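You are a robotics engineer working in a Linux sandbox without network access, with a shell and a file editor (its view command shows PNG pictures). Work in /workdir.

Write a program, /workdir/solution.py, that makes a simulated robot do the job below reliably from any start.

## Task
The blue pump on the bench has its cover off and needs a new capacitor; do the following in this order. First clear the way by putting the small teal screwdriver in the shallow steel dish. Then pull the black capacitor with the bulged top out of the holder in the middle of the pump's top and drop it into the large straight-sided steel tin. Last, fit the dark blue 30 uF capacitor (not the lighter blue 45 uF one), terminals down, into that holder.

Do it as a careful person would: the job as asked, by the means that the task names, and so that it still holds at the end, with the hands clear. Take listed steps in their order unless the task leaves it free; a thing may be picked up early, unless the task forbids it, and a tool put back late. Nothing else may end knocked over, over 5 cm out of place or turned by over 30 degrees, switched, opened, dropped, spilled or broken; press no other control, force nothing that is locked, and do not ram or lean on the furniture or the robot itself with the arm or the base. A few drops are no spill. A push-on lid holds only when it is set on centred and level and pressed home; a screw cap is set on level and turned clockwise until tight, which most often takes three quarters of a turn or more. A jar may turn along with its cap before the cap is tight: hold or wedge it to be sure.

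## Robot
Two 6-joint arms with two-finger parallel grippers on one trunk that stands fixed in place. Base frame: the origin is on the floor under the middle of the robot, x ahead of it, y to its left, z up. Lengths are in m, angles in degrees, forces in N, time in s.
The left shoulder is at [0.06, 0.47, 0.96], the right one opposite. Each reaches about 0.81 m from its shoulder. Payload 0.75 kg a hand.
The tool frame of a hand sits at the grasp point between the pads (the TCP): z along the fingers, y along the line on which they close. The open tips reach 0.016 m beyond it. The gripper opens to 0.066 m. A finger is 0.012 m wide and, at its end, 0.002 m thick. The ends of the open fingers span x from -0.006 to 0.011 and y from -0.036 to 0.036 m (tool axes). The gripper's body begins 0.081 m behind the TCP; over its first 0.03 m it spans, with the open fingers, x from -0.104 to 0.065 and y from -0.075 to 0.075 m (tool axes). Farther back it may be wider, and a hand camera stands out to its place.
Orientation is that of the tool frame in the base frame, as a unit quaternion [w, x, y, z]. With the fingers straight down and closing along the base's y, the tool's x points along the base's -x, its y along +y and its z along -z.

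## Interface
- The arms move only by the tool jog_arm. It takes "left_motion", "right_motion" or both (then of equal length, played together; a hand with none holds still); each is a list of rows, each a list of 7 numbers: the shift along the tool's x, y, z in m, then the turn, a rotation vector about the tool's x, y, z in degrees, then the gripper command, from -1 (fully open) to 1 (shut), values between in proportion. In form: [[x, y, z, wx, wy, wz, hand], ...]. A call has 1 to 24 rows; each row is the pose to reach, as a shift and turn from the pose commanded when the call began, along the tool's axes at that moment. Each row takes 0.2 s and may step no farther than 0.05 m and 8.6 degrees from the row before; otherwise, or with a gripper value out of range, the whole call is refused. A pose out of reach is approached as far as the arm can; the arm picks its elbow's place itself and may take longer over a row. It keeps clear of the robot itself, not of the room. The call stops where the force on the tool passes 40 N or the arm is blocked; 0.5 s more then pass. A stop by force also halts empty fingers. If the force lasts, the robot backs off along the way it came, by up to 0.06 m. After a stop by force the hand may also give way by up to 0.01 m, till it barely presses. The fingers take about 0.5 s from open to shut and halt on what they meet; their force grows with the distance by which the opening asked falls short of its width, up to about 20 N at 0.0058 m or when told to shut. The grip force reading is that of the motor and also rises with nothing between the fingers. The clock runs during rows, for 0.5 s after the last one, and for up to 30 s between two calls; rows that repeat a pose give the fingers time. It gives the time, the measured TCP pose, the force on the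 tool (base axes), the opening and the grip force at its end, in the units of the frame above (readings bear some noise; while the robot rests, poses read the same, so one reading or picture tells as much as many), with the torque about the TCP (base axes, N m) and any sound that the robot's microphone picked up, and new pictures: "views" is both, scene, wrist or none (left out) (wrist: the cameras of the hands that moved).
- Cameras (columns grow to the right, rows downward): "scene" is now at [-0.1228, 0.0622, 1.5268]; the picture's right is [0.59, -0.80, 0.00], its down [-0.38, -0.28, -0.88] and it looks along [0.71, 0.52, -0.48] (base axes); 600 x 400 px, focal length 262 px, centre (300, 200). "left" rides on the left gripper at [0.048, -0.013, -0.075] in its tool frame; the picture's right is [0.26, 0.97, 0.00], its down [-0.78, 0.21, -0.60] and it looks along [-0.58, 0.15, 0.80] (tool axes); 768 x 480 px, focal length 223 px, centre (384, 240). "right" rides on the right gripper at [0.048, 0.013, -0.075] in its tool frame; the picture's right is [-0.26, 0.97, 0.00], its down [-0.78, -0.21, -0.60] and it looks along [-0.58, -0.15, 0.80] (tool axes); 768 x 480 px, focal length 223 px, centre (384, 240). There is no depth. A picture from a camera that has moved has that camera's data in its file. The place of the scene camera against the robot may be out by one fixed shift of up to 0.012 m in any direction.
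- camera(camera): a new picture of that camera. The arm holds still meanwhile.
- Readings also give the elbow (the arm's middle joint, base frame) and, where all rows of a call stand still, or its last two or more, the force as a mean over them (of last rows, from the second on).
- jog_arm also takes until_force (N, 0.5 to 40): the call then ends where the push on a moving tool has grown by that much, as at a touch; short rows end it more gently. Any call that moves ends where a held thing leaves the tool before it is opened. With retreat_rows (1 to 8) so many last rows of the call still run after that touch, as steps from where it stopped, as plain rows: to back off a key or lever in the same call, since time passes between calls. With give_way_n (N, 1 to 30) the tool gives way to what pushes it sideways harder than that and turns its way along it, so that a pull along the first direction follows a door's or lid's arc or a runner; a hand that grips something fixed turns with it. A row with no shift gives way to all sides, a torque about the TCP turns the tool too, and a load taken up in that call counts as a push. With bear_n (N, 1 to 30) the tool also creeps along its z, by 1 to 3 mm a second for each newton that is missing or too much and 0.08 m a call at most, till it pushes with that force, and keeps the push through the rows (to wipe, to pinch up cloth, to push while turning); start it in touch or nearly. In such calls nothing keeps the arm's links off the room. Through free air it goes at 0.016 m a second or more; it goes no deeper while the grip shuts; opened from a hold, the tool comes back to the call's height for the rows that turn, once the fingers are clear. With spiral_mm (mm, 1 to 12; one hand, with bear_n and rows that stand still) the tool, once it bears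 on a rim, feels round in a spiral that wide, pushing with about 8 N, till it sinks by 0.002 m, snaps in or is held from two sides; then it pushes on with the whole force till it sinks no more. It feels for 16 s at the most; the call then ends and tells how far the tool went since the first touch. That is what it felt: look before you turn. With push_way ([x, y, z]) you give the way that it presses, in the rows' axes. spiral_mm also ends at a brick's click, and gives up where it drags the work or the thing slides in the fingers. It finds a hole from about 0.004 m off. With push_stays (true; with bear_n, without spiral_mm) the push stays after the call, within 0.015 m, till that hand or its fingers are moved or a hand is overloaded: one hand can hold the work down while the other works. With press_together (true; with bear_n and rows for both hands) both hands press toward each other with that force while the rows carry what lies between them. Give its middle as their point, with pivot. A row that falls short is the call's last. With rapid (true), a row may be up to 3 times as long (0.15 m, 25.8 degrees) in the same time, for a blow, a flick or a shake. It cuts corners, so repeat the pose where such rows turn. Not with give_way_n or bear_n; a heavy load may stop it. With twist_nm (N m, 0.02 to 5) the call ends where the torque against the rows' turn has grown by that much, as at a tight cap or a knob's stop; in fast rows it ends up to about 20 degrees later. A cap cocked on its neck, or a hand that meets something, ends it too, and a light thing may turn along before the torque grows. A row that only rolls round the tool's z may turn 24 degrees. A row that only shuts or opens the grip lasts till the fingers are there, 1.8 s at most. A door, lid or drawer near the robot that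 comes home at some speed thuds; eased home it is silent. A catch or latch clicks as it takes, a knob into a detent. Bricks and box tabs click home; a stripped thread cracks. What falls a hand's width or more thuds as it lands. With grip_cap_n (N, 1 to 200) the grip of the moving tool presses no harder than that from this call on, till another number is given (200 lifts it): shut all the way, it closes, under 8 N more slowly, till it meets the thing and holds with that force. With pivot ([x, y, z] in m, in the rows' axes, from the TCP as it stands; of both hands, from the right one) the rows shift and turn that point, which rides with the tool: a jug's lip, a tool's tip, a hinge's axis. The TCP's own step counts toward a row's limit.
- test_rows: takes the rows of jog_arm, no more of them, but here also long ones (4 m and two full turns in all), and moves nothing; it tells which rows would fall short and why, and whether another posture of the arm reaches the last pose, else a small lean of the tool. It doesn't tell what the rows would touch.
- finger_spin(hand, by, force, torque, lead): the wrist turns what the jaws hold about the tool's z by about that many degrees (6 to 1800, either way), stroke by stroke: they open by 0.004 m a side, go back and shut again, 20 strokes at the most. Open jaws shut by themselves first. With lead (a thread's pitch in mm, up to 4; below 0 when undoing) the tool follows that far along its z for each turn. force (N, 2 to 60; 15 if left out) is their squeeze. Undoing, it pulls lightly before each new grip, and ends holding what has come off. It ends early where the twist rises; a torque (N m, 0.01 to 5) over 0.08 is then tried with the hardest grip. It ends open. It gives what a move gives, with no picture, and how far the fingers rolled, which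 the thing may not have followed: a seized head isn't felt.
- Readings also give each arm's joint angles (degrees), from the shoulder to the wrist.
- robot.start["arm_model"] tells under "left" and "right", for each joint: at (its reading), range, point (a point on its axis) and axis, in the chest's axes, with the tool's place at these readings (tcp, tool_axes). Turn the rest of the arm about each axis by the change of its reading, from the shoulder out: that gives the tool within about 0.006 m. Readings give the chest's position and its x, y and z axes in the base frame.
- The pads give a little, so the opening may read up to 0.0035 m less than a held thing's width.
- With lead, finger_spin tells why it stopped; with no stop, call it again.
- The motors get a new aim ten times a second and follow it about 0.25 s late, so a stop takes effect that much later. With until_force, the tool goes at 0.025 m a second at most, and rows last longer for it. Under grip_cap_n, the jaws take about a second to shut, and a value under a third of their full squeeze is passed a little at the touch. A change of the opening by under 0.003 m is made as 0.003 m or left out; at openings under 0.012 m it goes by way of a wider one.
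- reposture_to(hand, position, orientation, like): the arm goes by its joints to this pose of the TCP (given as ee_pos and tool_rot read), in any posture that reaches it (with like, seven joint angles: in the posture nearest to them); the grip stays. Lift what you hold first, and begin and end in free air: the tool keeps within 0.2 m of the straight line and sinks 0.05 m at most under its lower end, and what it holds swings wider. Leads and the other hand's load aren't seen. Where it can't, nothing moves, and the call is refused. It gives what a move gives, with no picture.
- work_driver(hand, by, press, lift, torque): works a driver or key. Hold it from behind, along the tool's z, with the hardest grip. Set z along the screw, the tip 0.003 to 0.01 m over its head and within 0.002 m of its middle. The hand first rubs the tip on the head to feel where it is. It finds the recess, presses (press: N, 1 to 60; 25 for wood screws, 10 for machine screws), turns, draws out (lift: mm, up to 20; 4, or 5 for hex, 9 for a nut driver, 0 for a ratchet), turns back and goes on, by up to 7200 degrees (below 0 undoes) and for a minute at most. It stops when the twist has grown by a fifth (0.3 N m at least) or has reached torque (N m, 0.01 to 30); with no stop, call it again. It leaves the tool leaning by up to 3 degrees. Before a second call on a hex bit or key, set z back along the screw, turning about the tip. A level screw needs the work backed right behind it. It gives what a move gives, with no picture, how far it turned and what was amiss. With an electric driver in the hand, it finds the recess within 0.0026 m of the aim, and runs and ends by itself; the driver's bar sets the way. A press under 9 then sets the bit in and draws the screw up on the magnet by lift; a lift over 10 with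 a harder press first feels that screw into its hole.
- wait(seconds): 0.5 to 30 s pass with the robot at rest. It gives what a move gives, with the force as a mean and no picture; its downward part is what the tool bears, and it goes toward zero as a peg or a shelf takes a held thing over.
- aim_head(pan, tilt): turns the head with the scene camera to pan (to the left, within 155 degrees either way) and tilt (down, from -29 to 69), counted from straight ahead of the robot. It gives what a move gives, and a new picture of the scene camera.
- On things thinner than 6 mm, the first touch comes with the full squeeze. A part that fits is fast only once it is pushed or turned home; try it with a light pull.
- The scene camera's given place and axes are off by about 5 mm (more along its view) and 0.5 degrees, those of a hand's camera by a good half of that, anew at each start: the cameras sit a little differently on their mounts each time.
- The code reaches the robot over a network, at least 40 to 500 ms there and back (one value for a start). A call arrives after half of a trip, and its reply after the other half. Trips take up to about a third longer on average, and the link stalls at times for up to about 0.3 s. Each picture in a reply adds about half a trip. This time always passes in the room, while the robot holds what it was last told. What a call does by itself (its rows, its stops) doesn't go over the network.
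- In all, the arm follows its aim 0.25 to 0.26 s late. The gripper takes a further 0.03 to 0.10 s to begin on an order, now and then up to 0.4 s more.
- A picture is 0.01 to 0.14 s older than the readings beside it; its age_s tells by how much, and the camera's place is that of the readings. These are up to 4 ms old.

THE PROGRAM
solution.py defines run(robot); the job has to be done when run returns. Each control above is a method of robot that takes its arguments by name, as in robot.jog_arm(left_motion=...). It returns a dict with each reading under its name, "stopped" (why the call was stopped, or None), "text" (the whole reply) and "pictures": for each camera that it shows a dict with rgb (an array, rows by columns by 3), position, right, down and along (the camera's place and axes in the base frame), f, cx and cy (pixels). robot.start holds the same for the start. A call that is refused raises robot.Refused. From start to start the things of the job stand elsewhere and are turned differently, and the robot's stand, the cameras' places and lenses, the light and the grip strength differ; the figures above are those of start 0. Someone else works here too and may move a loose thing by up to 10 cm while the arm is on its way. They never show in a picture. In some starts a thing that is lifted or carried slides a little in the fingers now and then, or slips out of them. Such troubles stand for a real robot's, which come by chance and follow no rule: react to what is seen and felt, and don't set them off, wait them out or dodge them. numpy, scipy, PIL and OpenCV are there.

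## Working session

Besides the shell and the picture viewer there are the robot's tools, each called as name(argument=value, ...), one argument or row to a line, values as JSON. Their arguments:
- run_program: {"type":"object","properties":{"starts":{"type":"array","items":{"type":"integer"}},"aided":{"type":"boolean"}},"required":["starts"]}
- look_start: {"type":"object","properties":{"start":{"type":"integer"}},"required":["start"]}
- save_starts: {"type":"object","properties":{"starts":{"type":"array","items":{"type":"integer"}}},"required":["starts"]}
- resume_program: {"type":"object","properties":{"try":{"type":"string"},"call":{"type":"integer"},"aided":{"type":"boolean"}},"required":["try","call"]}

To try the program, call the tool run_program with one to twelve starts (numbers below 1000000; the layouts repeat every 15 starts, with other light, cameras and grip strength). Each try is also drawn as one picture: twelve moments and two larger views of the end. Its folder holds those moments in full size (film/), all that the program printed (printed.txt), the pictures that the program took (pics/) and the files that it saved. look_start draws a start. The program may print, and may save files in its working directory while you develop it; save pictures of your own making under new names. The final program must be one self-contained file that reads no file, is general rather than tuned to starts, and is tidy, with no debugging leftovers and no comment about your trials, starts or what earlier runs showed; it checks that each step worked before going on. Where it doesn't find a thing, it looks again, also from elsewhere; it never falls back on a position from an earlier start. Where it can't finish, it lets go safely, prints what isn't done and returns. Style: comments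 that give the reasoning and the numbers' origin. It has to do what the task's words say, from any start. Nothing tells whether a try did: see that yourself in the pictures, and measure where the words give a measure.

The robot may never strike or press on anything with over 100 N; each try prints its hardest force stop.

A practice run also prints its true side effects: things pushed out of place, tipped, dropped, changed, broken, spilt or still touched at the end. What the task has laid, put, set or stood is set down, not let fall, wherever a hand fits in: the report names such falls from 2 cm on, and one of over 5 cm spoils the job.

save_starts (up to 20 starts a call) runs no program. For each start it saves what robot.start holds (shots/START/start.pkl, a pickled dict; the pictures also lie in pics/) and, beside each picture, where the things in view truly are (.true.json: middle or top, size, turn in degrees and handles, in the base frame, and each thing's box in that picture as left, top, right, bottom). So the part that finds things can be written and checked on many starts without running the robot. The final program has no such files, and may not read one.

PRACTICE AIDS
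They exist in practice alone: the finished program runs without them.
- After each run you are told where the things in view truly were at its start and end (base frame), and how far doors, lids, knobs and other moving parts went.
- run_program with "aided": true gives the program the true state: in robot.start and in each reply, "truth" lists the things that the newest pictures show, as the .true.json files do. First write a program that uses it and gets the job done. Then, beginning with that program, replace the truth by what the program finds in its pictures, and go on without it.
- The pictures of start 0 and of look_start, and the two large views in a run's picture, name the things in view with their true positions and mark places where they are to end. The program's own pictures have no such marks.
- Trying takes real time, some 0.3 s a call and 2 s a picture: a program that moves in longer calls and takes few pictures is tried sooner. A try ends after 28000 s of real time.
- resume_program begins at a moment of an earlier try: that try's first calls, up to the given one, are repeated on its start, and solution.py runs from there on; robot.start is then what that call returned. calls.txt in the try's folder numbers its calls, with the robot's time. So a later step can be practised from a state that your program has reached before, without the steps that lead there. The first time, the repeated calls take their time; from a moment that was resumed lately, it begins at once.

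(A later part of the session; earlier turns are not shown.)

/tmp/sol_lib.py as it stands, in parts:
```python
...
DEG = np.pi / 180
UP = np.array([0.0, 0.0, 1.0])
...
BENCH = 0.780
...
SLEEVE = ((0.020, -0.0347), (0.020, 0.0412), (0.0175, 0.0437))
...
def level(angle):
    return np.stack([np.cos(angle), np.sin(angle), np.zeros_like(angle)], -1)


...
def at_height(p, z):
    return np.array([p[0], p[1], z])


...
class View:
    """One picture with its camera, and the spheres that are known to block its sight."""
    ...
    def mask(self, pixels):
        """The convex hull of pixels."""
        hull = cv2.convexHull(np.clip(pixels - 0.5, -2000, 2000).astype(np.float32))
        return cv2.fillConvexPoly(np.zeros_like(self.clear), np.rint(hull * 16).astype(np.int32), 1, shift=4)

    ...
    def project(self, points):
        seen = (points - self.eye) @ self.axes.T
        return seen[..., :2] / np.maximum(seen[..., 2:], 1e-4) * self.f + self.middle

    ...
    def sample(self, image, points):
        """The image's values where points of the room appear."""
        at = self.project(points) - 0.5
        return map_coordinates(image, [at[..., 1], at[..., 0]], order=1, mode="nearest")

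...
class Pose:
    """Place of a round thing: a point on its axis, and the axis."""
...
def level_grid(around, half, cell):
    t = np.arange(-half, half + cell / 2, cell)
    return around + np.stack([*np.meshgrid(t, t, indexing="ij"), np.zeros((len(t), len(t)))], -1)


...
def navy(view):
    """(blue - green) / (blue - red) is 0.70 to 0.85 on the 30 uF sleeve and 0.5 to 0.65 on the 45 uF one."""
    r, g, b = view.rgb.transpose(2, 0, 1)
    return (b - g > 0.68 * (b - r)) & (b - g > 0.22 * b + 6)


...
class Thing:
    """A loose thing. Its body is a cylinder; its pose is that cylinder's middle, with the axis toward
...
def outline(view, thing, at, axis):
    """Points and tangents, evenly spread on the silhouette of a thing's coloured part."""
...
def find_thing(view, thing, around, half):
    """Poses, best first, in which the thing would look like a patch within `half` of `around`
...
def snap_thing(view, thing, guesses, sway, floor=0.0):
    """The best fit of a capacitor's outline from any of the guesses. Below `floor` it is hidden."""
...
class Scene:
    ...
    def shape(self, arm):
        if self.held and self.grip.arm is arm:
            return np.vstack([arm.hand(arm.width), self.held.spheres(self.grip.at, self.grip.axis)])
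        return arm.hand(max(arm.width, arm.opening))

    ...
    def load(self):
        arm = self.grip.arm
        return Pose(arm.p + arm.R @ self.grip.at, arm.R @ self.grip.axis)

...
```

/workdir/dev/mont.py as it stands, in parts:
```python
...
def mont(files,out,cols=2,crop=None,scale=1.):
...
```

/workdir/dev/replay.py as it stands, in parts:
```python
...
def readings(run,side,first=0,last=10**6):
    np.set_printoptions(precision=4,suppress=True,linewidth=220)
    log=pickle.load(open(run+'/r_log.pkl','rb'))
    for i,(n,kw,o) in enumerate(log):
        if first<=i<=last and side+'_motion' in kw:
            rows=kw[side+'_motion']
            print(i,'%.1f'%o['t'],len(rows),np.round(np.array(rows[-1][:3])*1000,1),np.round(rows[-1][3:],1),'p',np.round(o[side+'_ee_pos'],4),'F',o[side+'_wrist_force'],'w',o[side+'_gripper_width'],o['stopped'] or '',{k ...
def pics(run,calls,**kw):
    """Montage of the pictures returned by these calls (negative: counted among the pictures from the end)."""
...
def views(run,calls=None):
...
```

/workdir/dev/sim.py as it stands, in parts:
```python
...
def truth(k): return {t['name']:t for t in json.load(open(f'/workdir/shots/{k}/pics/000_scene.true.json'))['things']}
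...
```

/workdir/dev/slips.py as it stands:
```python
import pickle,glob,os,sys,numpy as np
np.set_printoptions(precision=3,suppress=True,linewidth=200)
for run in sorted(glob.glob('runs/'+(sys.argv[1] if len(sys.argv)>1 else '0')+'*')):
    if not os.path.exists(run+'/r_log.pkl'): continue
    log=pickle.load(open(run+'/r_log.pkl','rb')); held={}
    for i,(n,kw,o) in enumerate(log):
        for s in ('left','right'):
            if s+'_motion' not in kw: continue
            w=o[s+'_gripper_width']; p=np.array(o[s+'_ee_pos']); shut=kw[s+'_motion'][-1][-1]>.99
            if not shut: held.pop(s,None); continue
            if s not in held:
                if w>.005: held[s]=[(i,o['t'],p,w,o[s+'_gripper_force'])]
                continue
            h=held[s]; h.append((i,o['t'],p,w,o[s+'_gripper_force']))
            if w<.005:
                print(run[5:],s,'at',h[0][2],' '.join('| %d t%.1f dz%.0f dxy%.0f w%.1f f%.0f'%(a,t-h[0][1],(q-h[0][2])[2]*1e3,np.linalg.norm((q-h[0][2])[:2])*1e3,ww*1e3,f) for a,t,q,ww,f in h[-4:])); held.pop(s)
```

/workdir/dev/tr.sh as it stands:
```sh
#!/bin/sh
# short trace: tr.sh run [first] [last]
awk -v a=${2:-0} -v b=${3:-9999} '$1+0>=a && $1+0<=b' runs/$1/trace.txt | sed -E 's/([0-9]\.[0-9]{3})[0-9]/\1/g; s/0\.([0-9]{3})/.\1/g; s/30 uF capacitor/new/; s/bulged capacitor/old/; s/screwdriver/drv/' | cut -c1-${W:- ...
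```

```bash
cd /workdir && python3 dev/slips.py 021; W=200 dev/tr.sh 021_start10 | head -42
```

```text
021_start10 left at [0.47  0.782 1.115] | 40 t56.3 dz128 dxy37 w12.5 f34 | 41 t57.4 dz132 dxy37 w12.5 f33 | 43 t61.7 dz95 dxy315 w12.5 f33 | 45 t65.3 dz27 dxy266 w0.0 f26
021_start11 left at [0.596 0.642 0.861] | 63 t0.0 dz0 dxy0 w38.7 f28 | 64 t1.4 dz17 dxy3 w38.7 f28 | 65 t2.6 dz30 dxy1 w38.7 f28 | 67 t5.1 dz46 dxy1 w0.0 f19
021_start12 left at [0.521 0.172 1.111] | 55 t0.0 dz0 dxy0 w39.3 f34 | 56 t1.2 dz30 dxy1 w39.3 f33 | 58 t3.0 dz56 dxy2 w0.0 f23
021_start13 left at [0.644 0.697 0.859] | 183 t0.0 dz0 dxy0 w38.6 f33 | 184 t1.2 dz16 dxy4 w38.6 f33 | 185 t2.2 dz31 dxy1 w38.6 f33 | 187 t4.7 dz201 dxy39 w0.0 f24
021_start4 left at [0.563 0.275 1.11 ] | 46 t0.0 dz0 dxy0 w39.7 f33 | 47 t1.8 dz33 dxy1 w0.0 f21
021_start4 left at [0.569 0.141 0.842] | 86 t1.2 dz22 dxy1 w38.6 f33 | 87 t1.9 dz30 dxy2 w38.6 f33 | 89 t3.6 dz117 dxy49 w39.7 f0 | 90 t4.6 dz120 dxy51 w0.0 f26
021_start9 left at [0.519 0.261 1.129] | 38 t1.4 dz28 dxy2 w39.2 f33 | 40 t3.2 dz55 dxy3 w39.2 f33 | 41 t4.8 dz142 dxy48 w39.2 f33 | 42 t8.1 dz-46 dxy295 w0.0 f26
2 pump (0.76 [.420 .840 1.093] [.000 .000 1.000])
3 survey dish (0.56 [.525 .656 .822] [.000 .000 1.000])
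3 survey tin (0.50 [.638 .502 .880] [.000 .000 1.000])
3 new ((0.74 [.710 .780 .821] [.000 .000 1.000]) (0.70 [.741 .805 .800] [.642 .766 .000]))
5 deck 0.74 [.452 .846 1.098] [.039 -.060 .997] [.000 .000 .000 .000 .000 .000]
5 in vessel drv 0.00
5 drv ((0.89 [.479 .778 1.099] [.707 .707 .000]) (0.21 [.646 .803 .786] [.642 .766 .000]))
5 drv 2 (0.89 [.479 .778 1.099] [.707 .707 .000])
5 plan 1.39 1.03 0.36 left 144.00 True [.525 .656 .792] 0.00 60.00
7 deck 0.86 [.464 .830 1.093] [.002 -.003 1.000] [0.0 -0.0 -0.1 -3.2 0.6 -1.4]
7 in vessel drv 0.00
7 drv ((0.88 [.479 .777 1.099] [.707 .707 .000]) (0.20 [.555 .855 .786] [.939 .342 .000]))
7 drv 2 (0.88 [.479 .777 1.099] [.707 .707 .000])
7 plan 1.39 1.03 0.36 left 144.00 True [.525 .656 .792] 0.00 60.00
9 deck 0.85 [.463 .831 1.093] [-.006 .006 1.000] [0.0 -0.1 -0.1 -3.3 0.7 -1.5]
9 in vessel drv 0.01
9 drv ((0.91 [.478 .781 1.099] [.707 .707 .000]))
9 drv 1 (0.91 [.478 .781 1.099] [.707 .707 .000])
11 deck 0.83 [.461 .833 1.093] [-.004 .005 1.000] [0.0 0.0 -0.0 -2.8 0.6 -1.9]
11 in vessel drv 0.00
11 drv ((0.92 [.476 .782 1.099] [.707 .707 .000]))
11 drv 1 (0.92 [.476 .782 1.099] [.707 .707 .000])
18 slid 0.00
18 plan 0.48 0.00 0.48 left 144.00 True [.525 .656 .792] 0.00 60.00
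22 dish 0.23 0.24 [.563 .757 .810]
22 trouble the dish is not where it was
25 survey dish (0.59 [.535 .667 .812] [.000 .000 1.000])
25 plan 0.58 0.00 0.58 left 144.00 True [.535 .667 .792] 0.00 72.00
27 dish 0.23 0.28 [.627 .791 .836]
27 trouble the dish is not where it was
30 survey dish (0.29 [.458 .332 .832] [.000 .000 1.000])
32 deck 0.83 [.459 .830 1.095] [-.011 -.025 .999] [0.0 0.1 -0.0 -2.5 0.7 -2.2]
32 survey dish (0.34 [.517 .616 .812] [.000 .000 1.000])
37 deck 0.74 [.456 .827 1.092] [-.002 -.022 .999] [0.0 -0.1 0.2 -1.9 1.5 -3.4]
37 survey dish (0.28 [.213 1.219 .822] [.000 .000 1.000])
42 deck 0.75 [.455 .832 1.091] [.008 -.012 .999] [0.0 0.1 -0.1 -2.0 1.5 -3.4]
42 survey dish (0.34 [.524 .617 .812] [.000 .000 1.000])
42 trouble not found: dish
44 survey dish (0.57 [.516 .649 .832] [.000 .000 1.000])
44 plan 0.58 0.00 0.58 left 144.00 True [.516 .649 .792] 0.00 60.00
45 trouble the left arm was stopped in row 4 (left hand): the held thing left the tool; the commanded pose is now the measured one
51 deck 0.83 [.456 .833 1.091] [-.004 .001 1.000] [0.1 0.0 -0.1 -1.9 1.6 -3.9]
```

```bash
cd /workdir && python3 -c "
from dev.replay import *
pics('runs/021_start10',[22,27,32,42],cols=2,scale=.8)
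"; grep -h "^[0-9]* \(dish\|tin\) " runs/02[01]*/trace.txt | awk '{print $2,$3,$4}' | sort | awk '{printf "%s %s/%s; ", substr($1,1,1),$2,$3}'
```

```text
d 0.20/0.73; d 0.22/0.25; d 0.22/0.87; d 0.23/0.24; d 0.23/0.28; d 0.23/0.59; d 0.25/0.79; d 0.28/0.81; d 0.30/0.93; d 0.31/0.69; d 0.33/0.69; d 0.34/0.73; d 0.35/0.81; d 0.36/0.67; d 0.36/0.70; d 0.39/0.77; d 0.41/0.69; d 0.41/0.85; d 0.42/0.70; d 0.42/0.76; d 0.43/0.72; d 0.43/0.92; d 0.45/0.67; d 0.51/0.81; d 0.51/0.81; d 0.58/0.72; d 0.59/0.75; d 0.60/0.78; d 0.61/0.76; d 0.63/0.71; d 0.63/0.72; d 0.64/0.76; d 0.66/0.68; d 0.67/0.73; d 0.68/0.69; d 0.69/0.69; t 0.19/1.00; t 0.27/0.90; t 0.39/0.95; t 0.41/0.94; t 0.43/1.00; t 0.44/1.00; t 0.45/0.95; t 0.45/1.00; t 0.45/1.00; t 0.46/1.00; t 0.47/1.00; t 0.48/0.96; t 0.52/1.00; t 0.52/1.00; t 0.53/1.00; t 0.55/1.00; t 0.56/0.96; t 0.56/1.00; t 0.56/1.00; t 0.59/1.00; t 0.60/1.00; t 0.61/1.00; t 0.61/1.00; t 0.61/1.00; t 0.63/1.00; t 0.65/0.96; t 0.69/0.97; t 0.71/1.00; t 0.80/1.00; t 0.81/1.00; 
```

View /workdir/pics/m.png

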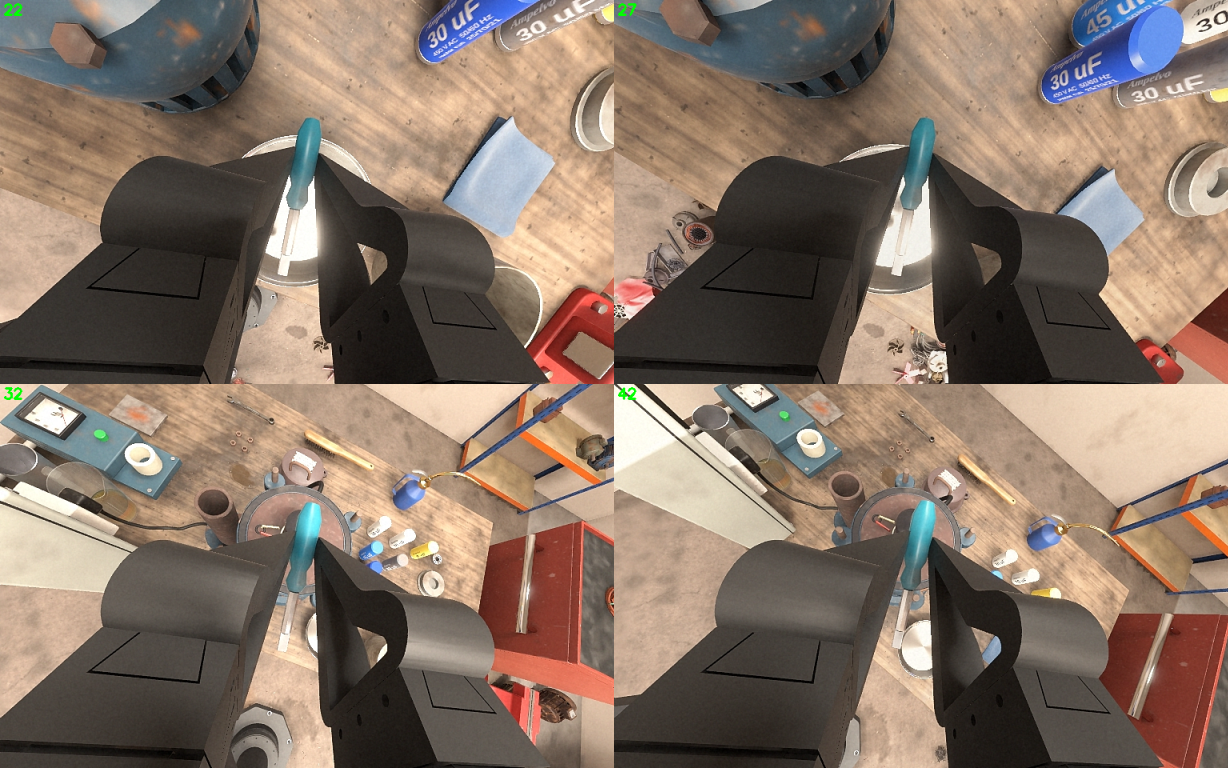

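```bash
cd /workdir && W=170 dev/tr.sh 021_start9 38 60 | cut -c1-170; python3 -c "
from dev.replay import *
readings('runs/021_start9','left',40,52)
"; W=170 dev/tr.sh 021_start13 | grep -v "^[0-9]* \(deck\|foot\|load\|in vessel\|holder\)" | sed -n '14,62p'
```

```text
39 load 0.67 [-.019 .003 .020] [.762 -.022 -.646]
39 slid -0.79
40 plan 1.23 0.00 1.23 left 40.27 True [.403 -.122 .785] 0.03 -34.91
42 trouble the left arm was stopped in row 9 (left hand): the held thing left the tool; the commanded pose is now the measured one
48 deck 0.77 [.512 .253 1.091] [.000 .005 1.000] [-0.0 -0.0 0.4 -3.4 0.3 0.6]
48 holder old 0.41 [-.002 .001 .041] [.007 .021 .999]
48 in vessel old 0.00
48 old ((0.29 [.613 .230 .820] [.000 .000 1.000]) (0.25 [.621 .220 .800] [.422 .906 .000]) (0.24 [.655 .348 .820] [.000 .000 1.000]))
48 old 0 None
53 deck 0.79 [.512 .252 1.094] [-.007 .013 .999] [-0.0 -0.0 0.3 -3.4 0.1 1.0]
53 holder old 0.23 [-.006 .010 .051] [-.004 -.014 .999]
53 in vessel old 0.02
53 old ((0.84 [.532 .391 .800] [-.906 .422 .000]) (0.52 [.522 .389 .820] [.000 .000 1.000]) (0.59 [.563 -.079 .800] [-.642 .766 .000]))
53 old 0 None
58 deck 0.77 [.517 .255 1.092] [-.011 -.007 .999] [-0.0 0.2 0.2 -2.9 0.2 0.7]
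58 holder old 0.35 [-.004 -.000 .045] [.004 -.003 1.000]
58 in vessel old 0.00
58 old ((0.36 [.441 .282 1.133] [.000 .000 1.000]) (0.54 [.484 .793 .800] [.173 .984 .000]) (0.49 [.606 .692 .800] [-.642 .766 .000]))
58 old 9 (0.67 [.479 .793 .784] [.169 .985 -.002])
58 plan 3.99 2.12 1.87 left -8.00 True [.403 -.122 .785] 0.05 -42.00
60 trouble the left arm was stopped in row 5 (left hand): the force on the tool passed its limit at 40 N (the readings are from after the stop); the commanded pose is now
60 plan 3.86 1.92 1.94 left -8.00 True [.403 -.122 .785] 0.05 -78.00
40 70.9 3 [ 22.4  -3.1 -13. ] [ 0.4 -0.  -0.3  1. ] p [0.5173 0.2623 1.1846] F [-15.3, 13.0, -13.0] w 0.0392  
41 72.5 3 [ 40.9  -3.4 -91.7] [ 0.5 -0.1 -0.9  1. ] p [0.4737 0.2451 1.2715] F [-13.6, 17.8, -20.1] w 0.0392  
42 75.8 12 [-355.9  297.1   -6.6] [-47.3   0.7  40.8   1. ] p [ 0.4689 -0.0296  1.0837] F [-1.2, 3.9, -2.0] w 0.0 stopped in row 9 (left hand): the held thing left the tool; the commanded pose is now the measured one 
43 77.8 4 [0. 0. 0.] [ 0.   0.   0.  -0.8] p [ 0.4691 -0.0296  1.0837] F [8.4, -14.6, 7.9] w 0.0612  
44 79.6 5 [ 23.3  -5.8 -63.6] [-0.2  1.  -0.9 -0.8] p [ 0.4357 -0.02    1.1231] F [-0.4, 2.3, -9.1] w 0.0612  
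45 83.8 16 [ -70.3 -463.  -159.8] [ 16.1  -9.9 -63.7  -0.8] p [0.4223 0.4766 1.2114] F [11.6, -0.2, 9.6] w 0.0612  
47 88.2 10 [-120.7  168.1    4.5] [-7.3  7.8 56.9 -1. ] p [0.4506 0.2773 1.2428] F [-9.6, 7.7, -12.9] w 0.0661  
49 95.2 18 [ -3.2 -17.6  -6.1] [  -1.4   -8.  -108.    -1. ] p [0.453  0.2897 1.2368] F [3.6, -4.4, 0.9] w 0.0661  
50 99.6 18 [9.9 0.3 5.6] [   8.2   -0.1 -107.7   -1. ] p [0.4569 0.2992 1.2304] F [-0.8, -1.3, -5.9] w 0.0661  
51 104.0 18 [-9.8  3.6 -6. ] [   1.1    8.3 -106.8   -1. ] p [0.4609 0.3096 1.2385] F [4.8, -2.8, 0.4] w 0.0661  
52 105.4 3 [-8.6 -0.7 18.7] [ -1.9  -1.3 -18.5  -1. ] p [0.463  0.3083 1.2343] F [0.4, -1.6, 8.6] w 0.0661  
11 drv 3 (0.92 [.396 .796 1.099] [.707 .707 .000])
16 slid 0.00
16 plan 0.50 0.00 0.50 left 140.00 True [.476 .646 .792] 0.00 84.00
20 dish 0.22 0.25 [.457 .634 .807]
20 trouble the dish is not where it was
23 survey dish (0.59 [.471 .652 .812] [.000 .000 1.000])
23 plan 0.55 0.00 0.55 left 140.00 True [.471 .652 .792] 0.00 72.00
25 dish 0.20 0.73 [.440 .634 .827]
25 plan 0.40 0.00 0.40 left 140.00 True [.440 .633 .792] 0.00 84.00
27 dish 0.36 0.70 [.439 .634 .822]
34 dish 0.59 0.75 [.439 .631 .827]
34 plan 1.48 0.67 0.81 left 40.00 True [.592 .501 .785] 0.03 78.00
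38 plan 1.39 0.62 0.76 left 44.00 True [.592 .501 .785] 0.03 78.00
48 slid -1.31
49 plan 1.23 0.00 1.23 left 41.31 True [.592 .501 .785] 0.03 -69.62
54 tin 0.56 0.96 [.588 .508 .870]
54 plan 0.83 0.00 0.83 left 44.85 True [.588 .508 .785] 0.03 -71.14
56 tin 0.53 1.00 [.588 .508 .869]
61 tin 0.19 1.00 [.589 .507 .869]
61 trouble the tin is not where it was
64 survey tin (0.55 [.591 .502 .880] [.000 .000 1.000])
64 plan 1.68 1.37 0.32 left 44.00 True [.382 .848 1.049] 0.00 72.00
67 new ((0.68 [.639 .703 .821] [.000 .000 1.000]) (0.62 [.651 .701 .800] [.866 .500 .000]))
67 new 15 (0.98 [.645 .701 .822] [-.009 .008 .999])
67 plan 1.61 1.15 0.46 left 48.00 True [.382 .848 1.049] 0.00 72.00
69 new ((0.63 [.638 .706 .821] [.000 .000 1.000]) (0.61 [.649 .701 .800] [.906 .422 .000]))
69 new 0 None
69 trouble the new is not where it was
72 new ((0.88 [.669 .707 .821] [.000 .000 1.000]) (0.84 [.697 .729 .800] [.766 .642 .000]) (0.36 [.684 .830 .800] [.707 .707 .000]))
72 plan 1.71 1.34 0.37 left 44.00 True [.382 .848 1.049] 0.00 72.00
74 new ((0.75 [.642 .704 .821] [.000 .000 1.000]) (0.65 [.652 .700 .800] [.984 .173 .000]))
74 new 13 (0.96 [.645 .701 .821] [-.006 .008 .999])
74 plan 1.71 1.37 0.34 left 44.00 True [.382 .848 1.049] 0.00 78.00
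80 new ((0.65 [.633 .697 .821] [.000 .000 1.000]) (0.59 [.645 .702 .800] [.500 .866 .000]))
80 new 17 (0.92 [.643 .700 .819] [.001 .013 .999])
82 new ((0.91 [.640 .699 .821] [.000 .000 1.000]) (0.63 [.654 .705 .800] [.866 .500 .000]))
82 new 0 None
82 trouble the new is not where it was
85 new ((0.85 [.697 .728 .800] [.766 .642 .000]) (0.22 [.682 .836 .800] [.707 .707 .000]) (0.17 [.656 .811 .821] [.000 .000 1.000]))
87 new ()
87 new 0 None
92 new ()
92 new 0 None
97 new ()
97 new 0 None
97 trouble not found: new
99 new ((0.88 [.669 .708 .821] [.000 .000 1.000]) (0.85 [.698 .730 .800] [.819 .573 .000]) (0.21 [.686 .838 .800] [.766 .642 .000]))
99 plan 1.95 1.44 0.51 left 48.00 True [.381 .848 1.049] 0.00 30.00
101 new ((0.94 [.643 .701 .821] [.000 .000 1.000]) (0.63 [.649 .706 .800] [.642 .766 .000]))
```

```bash
cd /workdir && python3 -c "
from dev.replay import *
ims=[]
for run,calls in (('021_start13',[69,82,87]),('021_start9',[48,53,58])):
  for v in views('runs/'+run,calls):
    a=np.clip(v.rgb,0,255).astype(np.uint8)
    if '13' in run: a[navy(v)&(v.clear>0)&(np.indices(a.shape[:2]).sum(0)%2==0)]=(0,255,0)
    cv2.putText(a,str(v.i),(4,18),0,.6,(0,255,0),2); ims.append(a)
mont(ims,'pics/m.png',cols=2,scale=.8)
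"
```

```text
(no output)
```

View /workdir/pics/m.png

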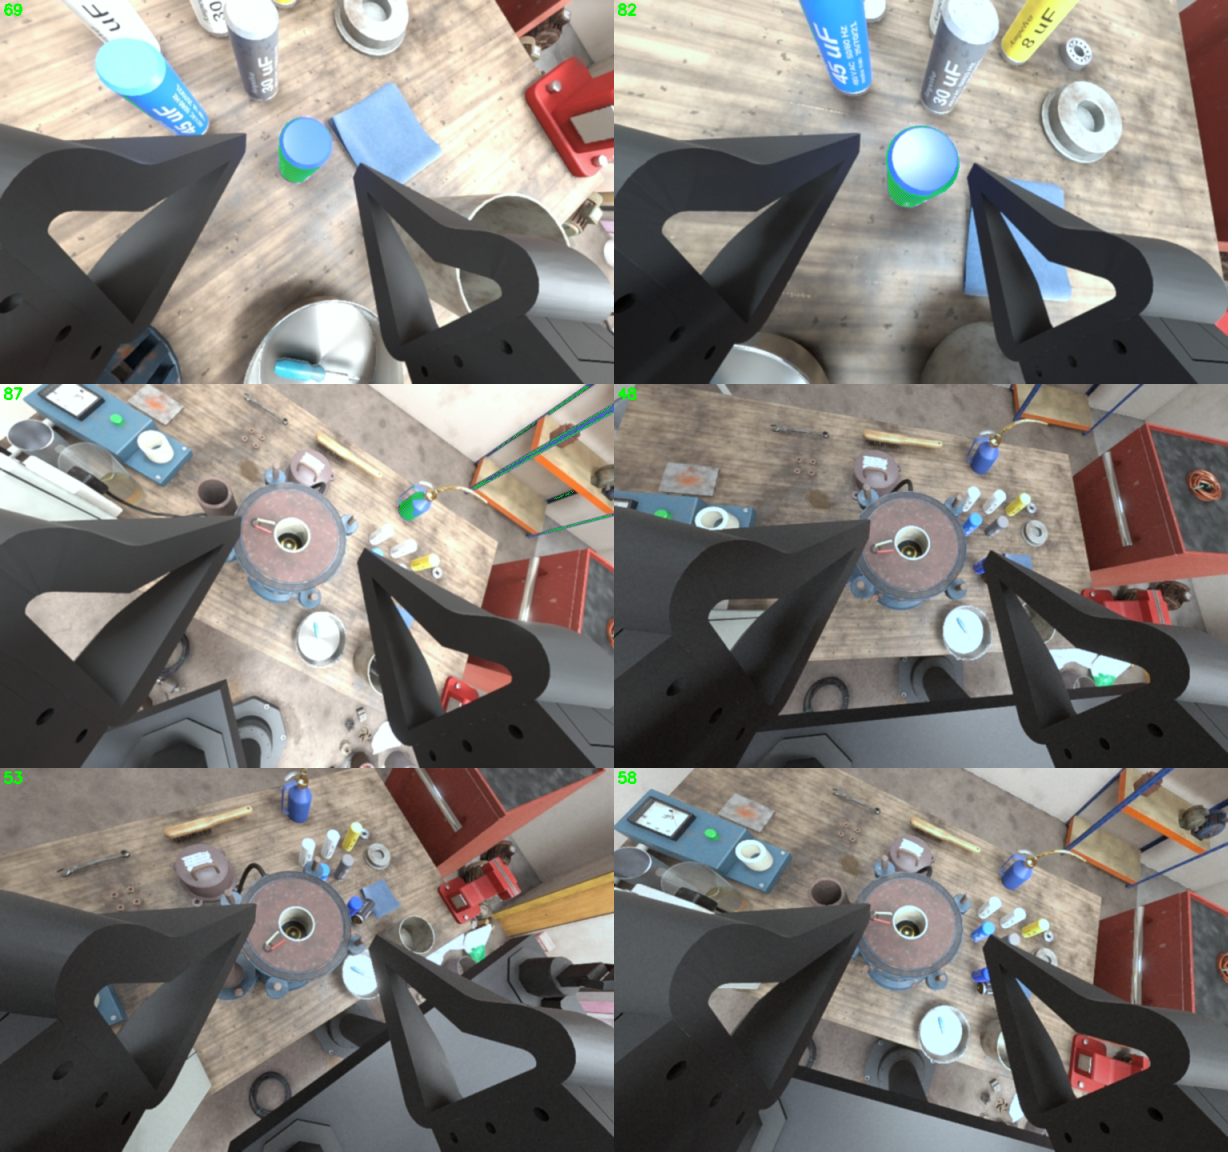

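```bash
cd /workdir && python3 -m dev.t30 >/dev/null 2>&1; python3 -m dev.t31; python3 -m dev.t34; cat > dev/t37.py <<'E'
from dev.t34 import *
def px(d,m):
    m=(cv2.erode(m,np.ones((3,3),np.uint8))&d['clear'])>0; return d['rgb'][m].astype(float)
A=[px(d,d['sil']) for d in D]; B=[px(d,d['osil']&(1-d['sil'])) for d in D if 'other' in d and d['other'].fit>.6]
B=[b for b in B if len(b)>300]
def plot(S,fx,fy):
    H=np.zeros((300,400))
    for p in S:
        r,g,b=p.T; ok=b-g>.12*b+4
        H+=np.histogram2d(fy(r,g,b)[ok],fx(r,g,b)[ok],bins=(300,400),range=((0,.75),(-.2,.8)))[0]/len(p)
    H=cv2.GaussianBlur(H,(0,0),1.2); return np.clip(np.log1p(H/H.max()*300)/np.log(300),0,1)[::-1]
ims=[]
for fx,fy in ((lambda r,g,b:(g-r)/(g+r),lambda r,g,b:(b-g)/b),(lambda r,g,b:(g-r)/b,lambda r,g,b:(b-g)/b)):
    im=(np.dstack([plot(B,fx,fy),plot(A,fx,fy),0*plot(A,fx,fy)])*255).astype(np.uint8).copy()
    im[:,::40]|=60; im[::40]|=60; ims.append(im)
mont(ims,'pics/m.png',cols=2,scale=1.4)
for nm,f in (('k68',lambda r,g,b:(b-g>.68*(b-r))&(b-g>.22*b+6)),('gr.22',lambda r,g,b:(g-r<.22*(g+r))&(b-g>.18*b+6)),('gr.25',lambda r,g,b:(g-r<.25*(g+r))&(b-g>.22*b+6)),('grb.22',lambda r,g,b:(g-r<.22*b)&(b-g>.2*b+6))):
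    print(nm,np.sort([f(*p.T).mean() for p in A])[:7],np.sort([f(*p.T).mean() for p in B])[-7:])
E
python3 -m dev.t37
```

```text
56 132
k68 [0.29 0.34 0.34 0.36 0.36 0.37 0.39] [0.06 0.07 0.07 0.08 0.09 0.1  0.55]
gr.22 [0.2  0.21 0.22 0.23 0.24 0.25 0.26] [0.25 0.28 0.33 0.35 0.39 0.44 0.78]
gr.25 [0.26 0.28 0.3  0.31 0.31 0.32 0.32] [0.27 0.28 0.32 0.38 0.42 0.43 0.68]
grb.22 [0.35 0.37 0.46 0.47 0.5  0.51 0.51] [0.19 0.19 0.26 0.27 0.34 0.39 0.72]
```

View /workdir/pics/m.png

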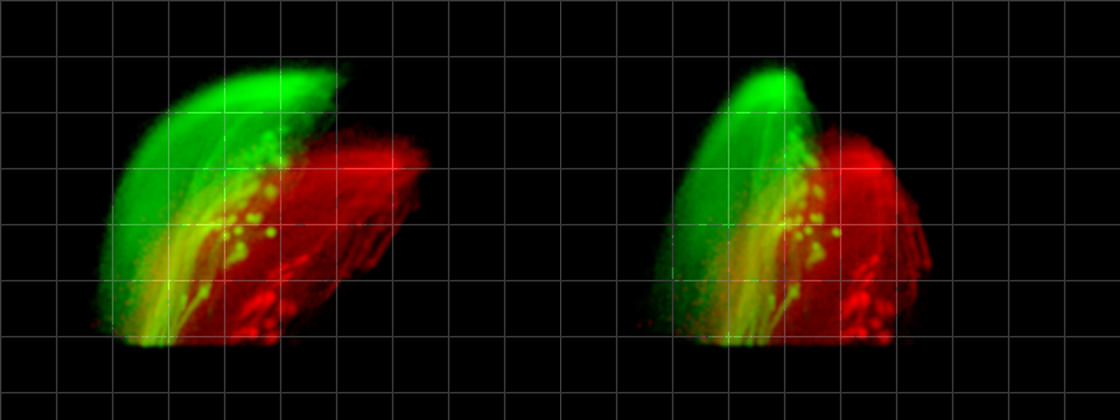

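```bash
cd /workdir && cat > dev/t38.py <<'E'
from dev.t34 import *
def px(d,m):
    m=(m&d['clear'])>0; return d['rgb'][m].astype(float)
A=[px(d,d['sil']) for d in D]; O=[d for d in D if 'other' in d and d['other'].fit>.6 and (d['osil']&d['sil']).sum()<.3*d['osil'].sum()]; B=[px(d,d['osil']) for d in O]
nv=lambda r,g,b:(b-g>.66*(b-r))&(b-g>.22*b+6)
for t in (.26,.28,.3):
    az=lambda r,g,b:(g-r>t*b)
    print(t,np.sort([az(*p.T).mean() for p in A])[-8:],np.sort([az(*p.T).mean() for p in B])[:8])
    print('  diff',np.sort([nv(*p.T).mean()-az(*p.T).mean() for p in A])[:8],np.sort([nv(*p.T).mean()-az(*p.T).mean() for p in B])[-8:])
E
python3 -m dev.t38; python3 -c "
from dev.replay import *
new=Thing('30 uF capacitor', 0.020, 0.0412, SLEEVE, navy, 'navy', 0.08, 26 * DEG)
for v in views('runs/021_start13',[69,82]):
    p=snap_thing(v,new,[p for p in find_thing(v,new,np.array([.645,.7,BENCH]),.1) if p.axis[2]>.7]+[Pose(a,UP) for a in level_grid(np.array([.645,.7,.821]),.02,.01).reshape(-1,3)],2*DEG)
    m=v.mask(v.project(outline(v,new,p.at,p.axis)[0]))>0; r,g,b=v.rgb[m].T
    print(p.fit,((b-g>.66*(b-r))&(b-g>.22*b+6)).mean(),navy(v)[m].mean(),[(g-r>t*b).mean() for t in (.26,.28,.3)])
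"
```

```text
0.26 [0.01 0.01 0.02 0.03 0.16 0.19 0.23 0.32] [0.34 0.35 0.4  0.43 0.44 0.46 0.47 0.49]
  diff [0.12 0.23 0.33 0.34 0.37 0.38 0.38 0.42] [-0.42 -0.4  -0.37 -0.37 -0.36 -0.29 -0.24 -0.2 ]
0.28 [0.   0.   0.   0.   0.   0.   0.   0.26] [0.28 0.31 0.32 0.38 0.38 0.39 0.42 0.42]
  diff [0.29 0.33 0.34 0.35 0.37 0.38 0.42 0.46] [-0.36 -0.33 -0.32 -0.31 -0.3  -0.22 -0.18 -0.16]
0.3 [0. 0. 0. 0. 0. 0. 0. 0.] [0.23 0.26 0.26 0.31 0.33 0.33 0.34 0.35]
  diff [0.33 0.34 0.35 0.37 0.38 0.42 0.46 0.47] [-0.29 -0.27 -0.26 -0.25 -0.24 -0.16 -0.13 -0.11]
0.94348544 0.2097095987585901 0.1988472622478386 [np.float64(0.10263799600975393), np.float64(0.0022168033695411215), np.float64(0.0)]
0.9776659 0.23238780130510053 0.19736316420295646 [np.float64(0.013983220135836995), np.float64(0.00026634705020641894), np.float64(0.0)]
```

```bash
cd /workdir && cat > dev/t39.py <<'E'
from dev.replay import *
from dev.obs import truth
ims=[]
for run in ('021_start9','021_start4','021_start13','021_start11'):
    log=pickle.load(open('runs/%s/r_log.pkl'%run,'rb')); s=int(run.split('start')[1]); T=truth(s)
    deck=at_height(T['bulged capacitor'],BENCH); back=level(np.array(45*DEG*(deck[1]>.5))); left=np.cross(UP,back)
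    pic=[l[2]['pictures']['scene'] for l in log if l[0]=='aim_head'][1]; v=View(pic)
    U,V=np.meshgrid(np.arange(.45,-.3,-.002),np.arange(.75,-.75,-.002),indexing='ij')
    P=deck+U[...,None]*back+V[...,None]*left
    im=np.dstack([v.sample(v.rgb[...,k],P) for k in range(3)]).clip(0,255).astype(np.uint8)
    im[25::50,::3]=(0,255,0); im[::3,25::50]=(0,255,0); im[225]=(255,0,0); im[:,375]=(255,0,0); ims.append(im)
mont(ims,'pics/m.png',cols=2,scale=.9)
E
python3 -m dev.t39; cat dev/sim.py
```

```text
"""Kinematic stand-in: perfect arms, vision replaced by the truth. Tests planning on all layouts."""
import json,time,copy,sys
from dev.lib import *
import sol_lib
def truth(k): return {t['name']:t for t in json.load(open(f'/workdir/shots/{k}/pics/000_scene.true.json'))['things']}
class Sim:
    class Refused(Exception): pass
    def __init__(s,k): s.start=pickle.load(open(f'/workdir/shots/{k}/start.pkl','rb')); s.rows=0; s.gap=1
def setq(arm,q): arm.q=np.array(q); arm.read_p,arm.read_R=arm.p,arm.R=arm.frames(q)[2:]
def setup(k,seed=None):
    r=Sim(k); job=Job(r); T=truth(k); rng=np.random.default_rng(seed)
    def send(arm,goals,**o):
        if job.deck is not None and getattr(job,'cur',None):
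            sh=arm.hand(arm.width); sh=sh[sh[:,2]<-.06]; room=job.room()
            for q in goals:
                g=room.clearances(arm,q,sh)
                if g.min()<r.gap: r.gap=g.min(); r.part=sh[g.argmin(),:3]
        r.rows+=len(goals); setq(arm,goals[-1]); arm.width=arm.opening if arm.opening else 2*job.cur.radius-.0015
    Arm.send=send
    if 'bulged capacitor' in T: job.deck=at_height(T['bulged capacitor']['centre'],DECK); job.yaw=np.array((T['bulged capacitor']['yaw']-130)*DEG)
    else: job.deck=np.array([.389,.841,DECK]); job.yaw=np.array(45*DEG)
    job.dish.at=at_height(T['nut dish']['centre'],DISH_TOP); job.tin.at=at_height(T['scrap tin']['centre'],TIN_TOP)
    job.old.pose=job.old.resting(job.deck-HOLDER_DEPTH*UP,UP); job.new.pose=job.new.resting(at_height(T[CAP]['centre'],BENCH),UP)
    job.driver.pose=Pose(job.deck+about_z(job.yaw)@[-.0235,-.049,.0068],-level(job.yaw))
    return job,r
def play(job,r):
    out=[]; t0=time.process_time()
    def see_thing(arm,thing,half):
        z=job.level_under(thing.pose.at); ax=thing.pose.axis
        if z==DECK and not thing.blade: thing.pose=thing.resting(job.deck-HOLDER_DEPTH*UP,UP)
        else: thing.pose=thing.resting(at_height(thing.pose.at,z),UP if ax[2]>.7 else unit(ax*[1,1,0]+1e-9))
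    job.see_thing=see_thing
    for n in ('see_site','hand_view'): setattr(job,n,lambda *a:None)
    job.insert=lambda thing,yaw: job.arm.slide(job.arm.p-.059*UP)
    plan=job.plan; plans=[]
    def pl(thing,*a):
        o=plan(thing,*a)
        if not job.held: plans.append(o)
        return o
    job.plan=pl
    fetch=job.fetch
    def fe(thing):
        fetch(thing); take,put=plans[-1]
        d=lambda R:'%d/%d'%(bearing(R[:,2])/DEG,np.arcsin(-R[2,2])/DEG*(1 if R[2,0]>0 else -1))
        out.append('%s %s %s>%s %.1f+%.1f%s'%(thing.name[:3],take.grip.arm.side[0],d(take.R),d(put.R),take.cost,put.cost,' d%d'%(put.drop*1e3) if put.site.final else ' via %s'%put.site.spot[:2]))
    job.fetch=fe
    def rec(thing): raise KeyError
    job.recover=rec
    try:
        job.head_view=lambda *a:None; g=job.lookouts(); next(g); next(g)
        for t in job.things: job.cur=t; r.gap=1; job.deliver(t); out[-1]+=' g%d%s'%(r.gap*1e3,np.round(r.part*100).astype(int) if r.gap<.025 else '')
        for a in job.arms: job.park(a)
    except (Trouble,KeyError) as e: out.append('!!! '+str(e))
    return ' | '.join(out)+' rows %d cpu %.0f'%(r.rows,time.process_time()-t0)
if __name__=='__main__':
  for k in map(int,sys.argv[1:]) if sys.argv[1:] else range(15):
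    print(k,play(*setup(k)),flush=True)Traceback (most recent call last):
  File "<frozen runpy>", line 203, in _run_module_as_main
  File "<frozen runpy>", line 88, in _run_code
  File "/workdir/dev/t39.py", line 6, in <module>
    deck=at_height(T['bulged capacitor'],BENCH); back=level(np.array(45*DEG*(deck[1]>.5))); left=np.cross(UP,back)
                   ~^^^^^^^^^^^^^^^^^^^^
KeyError: 'bulged capacitor'
```

```bash
cd /workdir && sed -i "s/'021_start13',/'021_start8',/" dev/t39.py && python3 -m dev.t39 && echo ok
```

```text
ok
```

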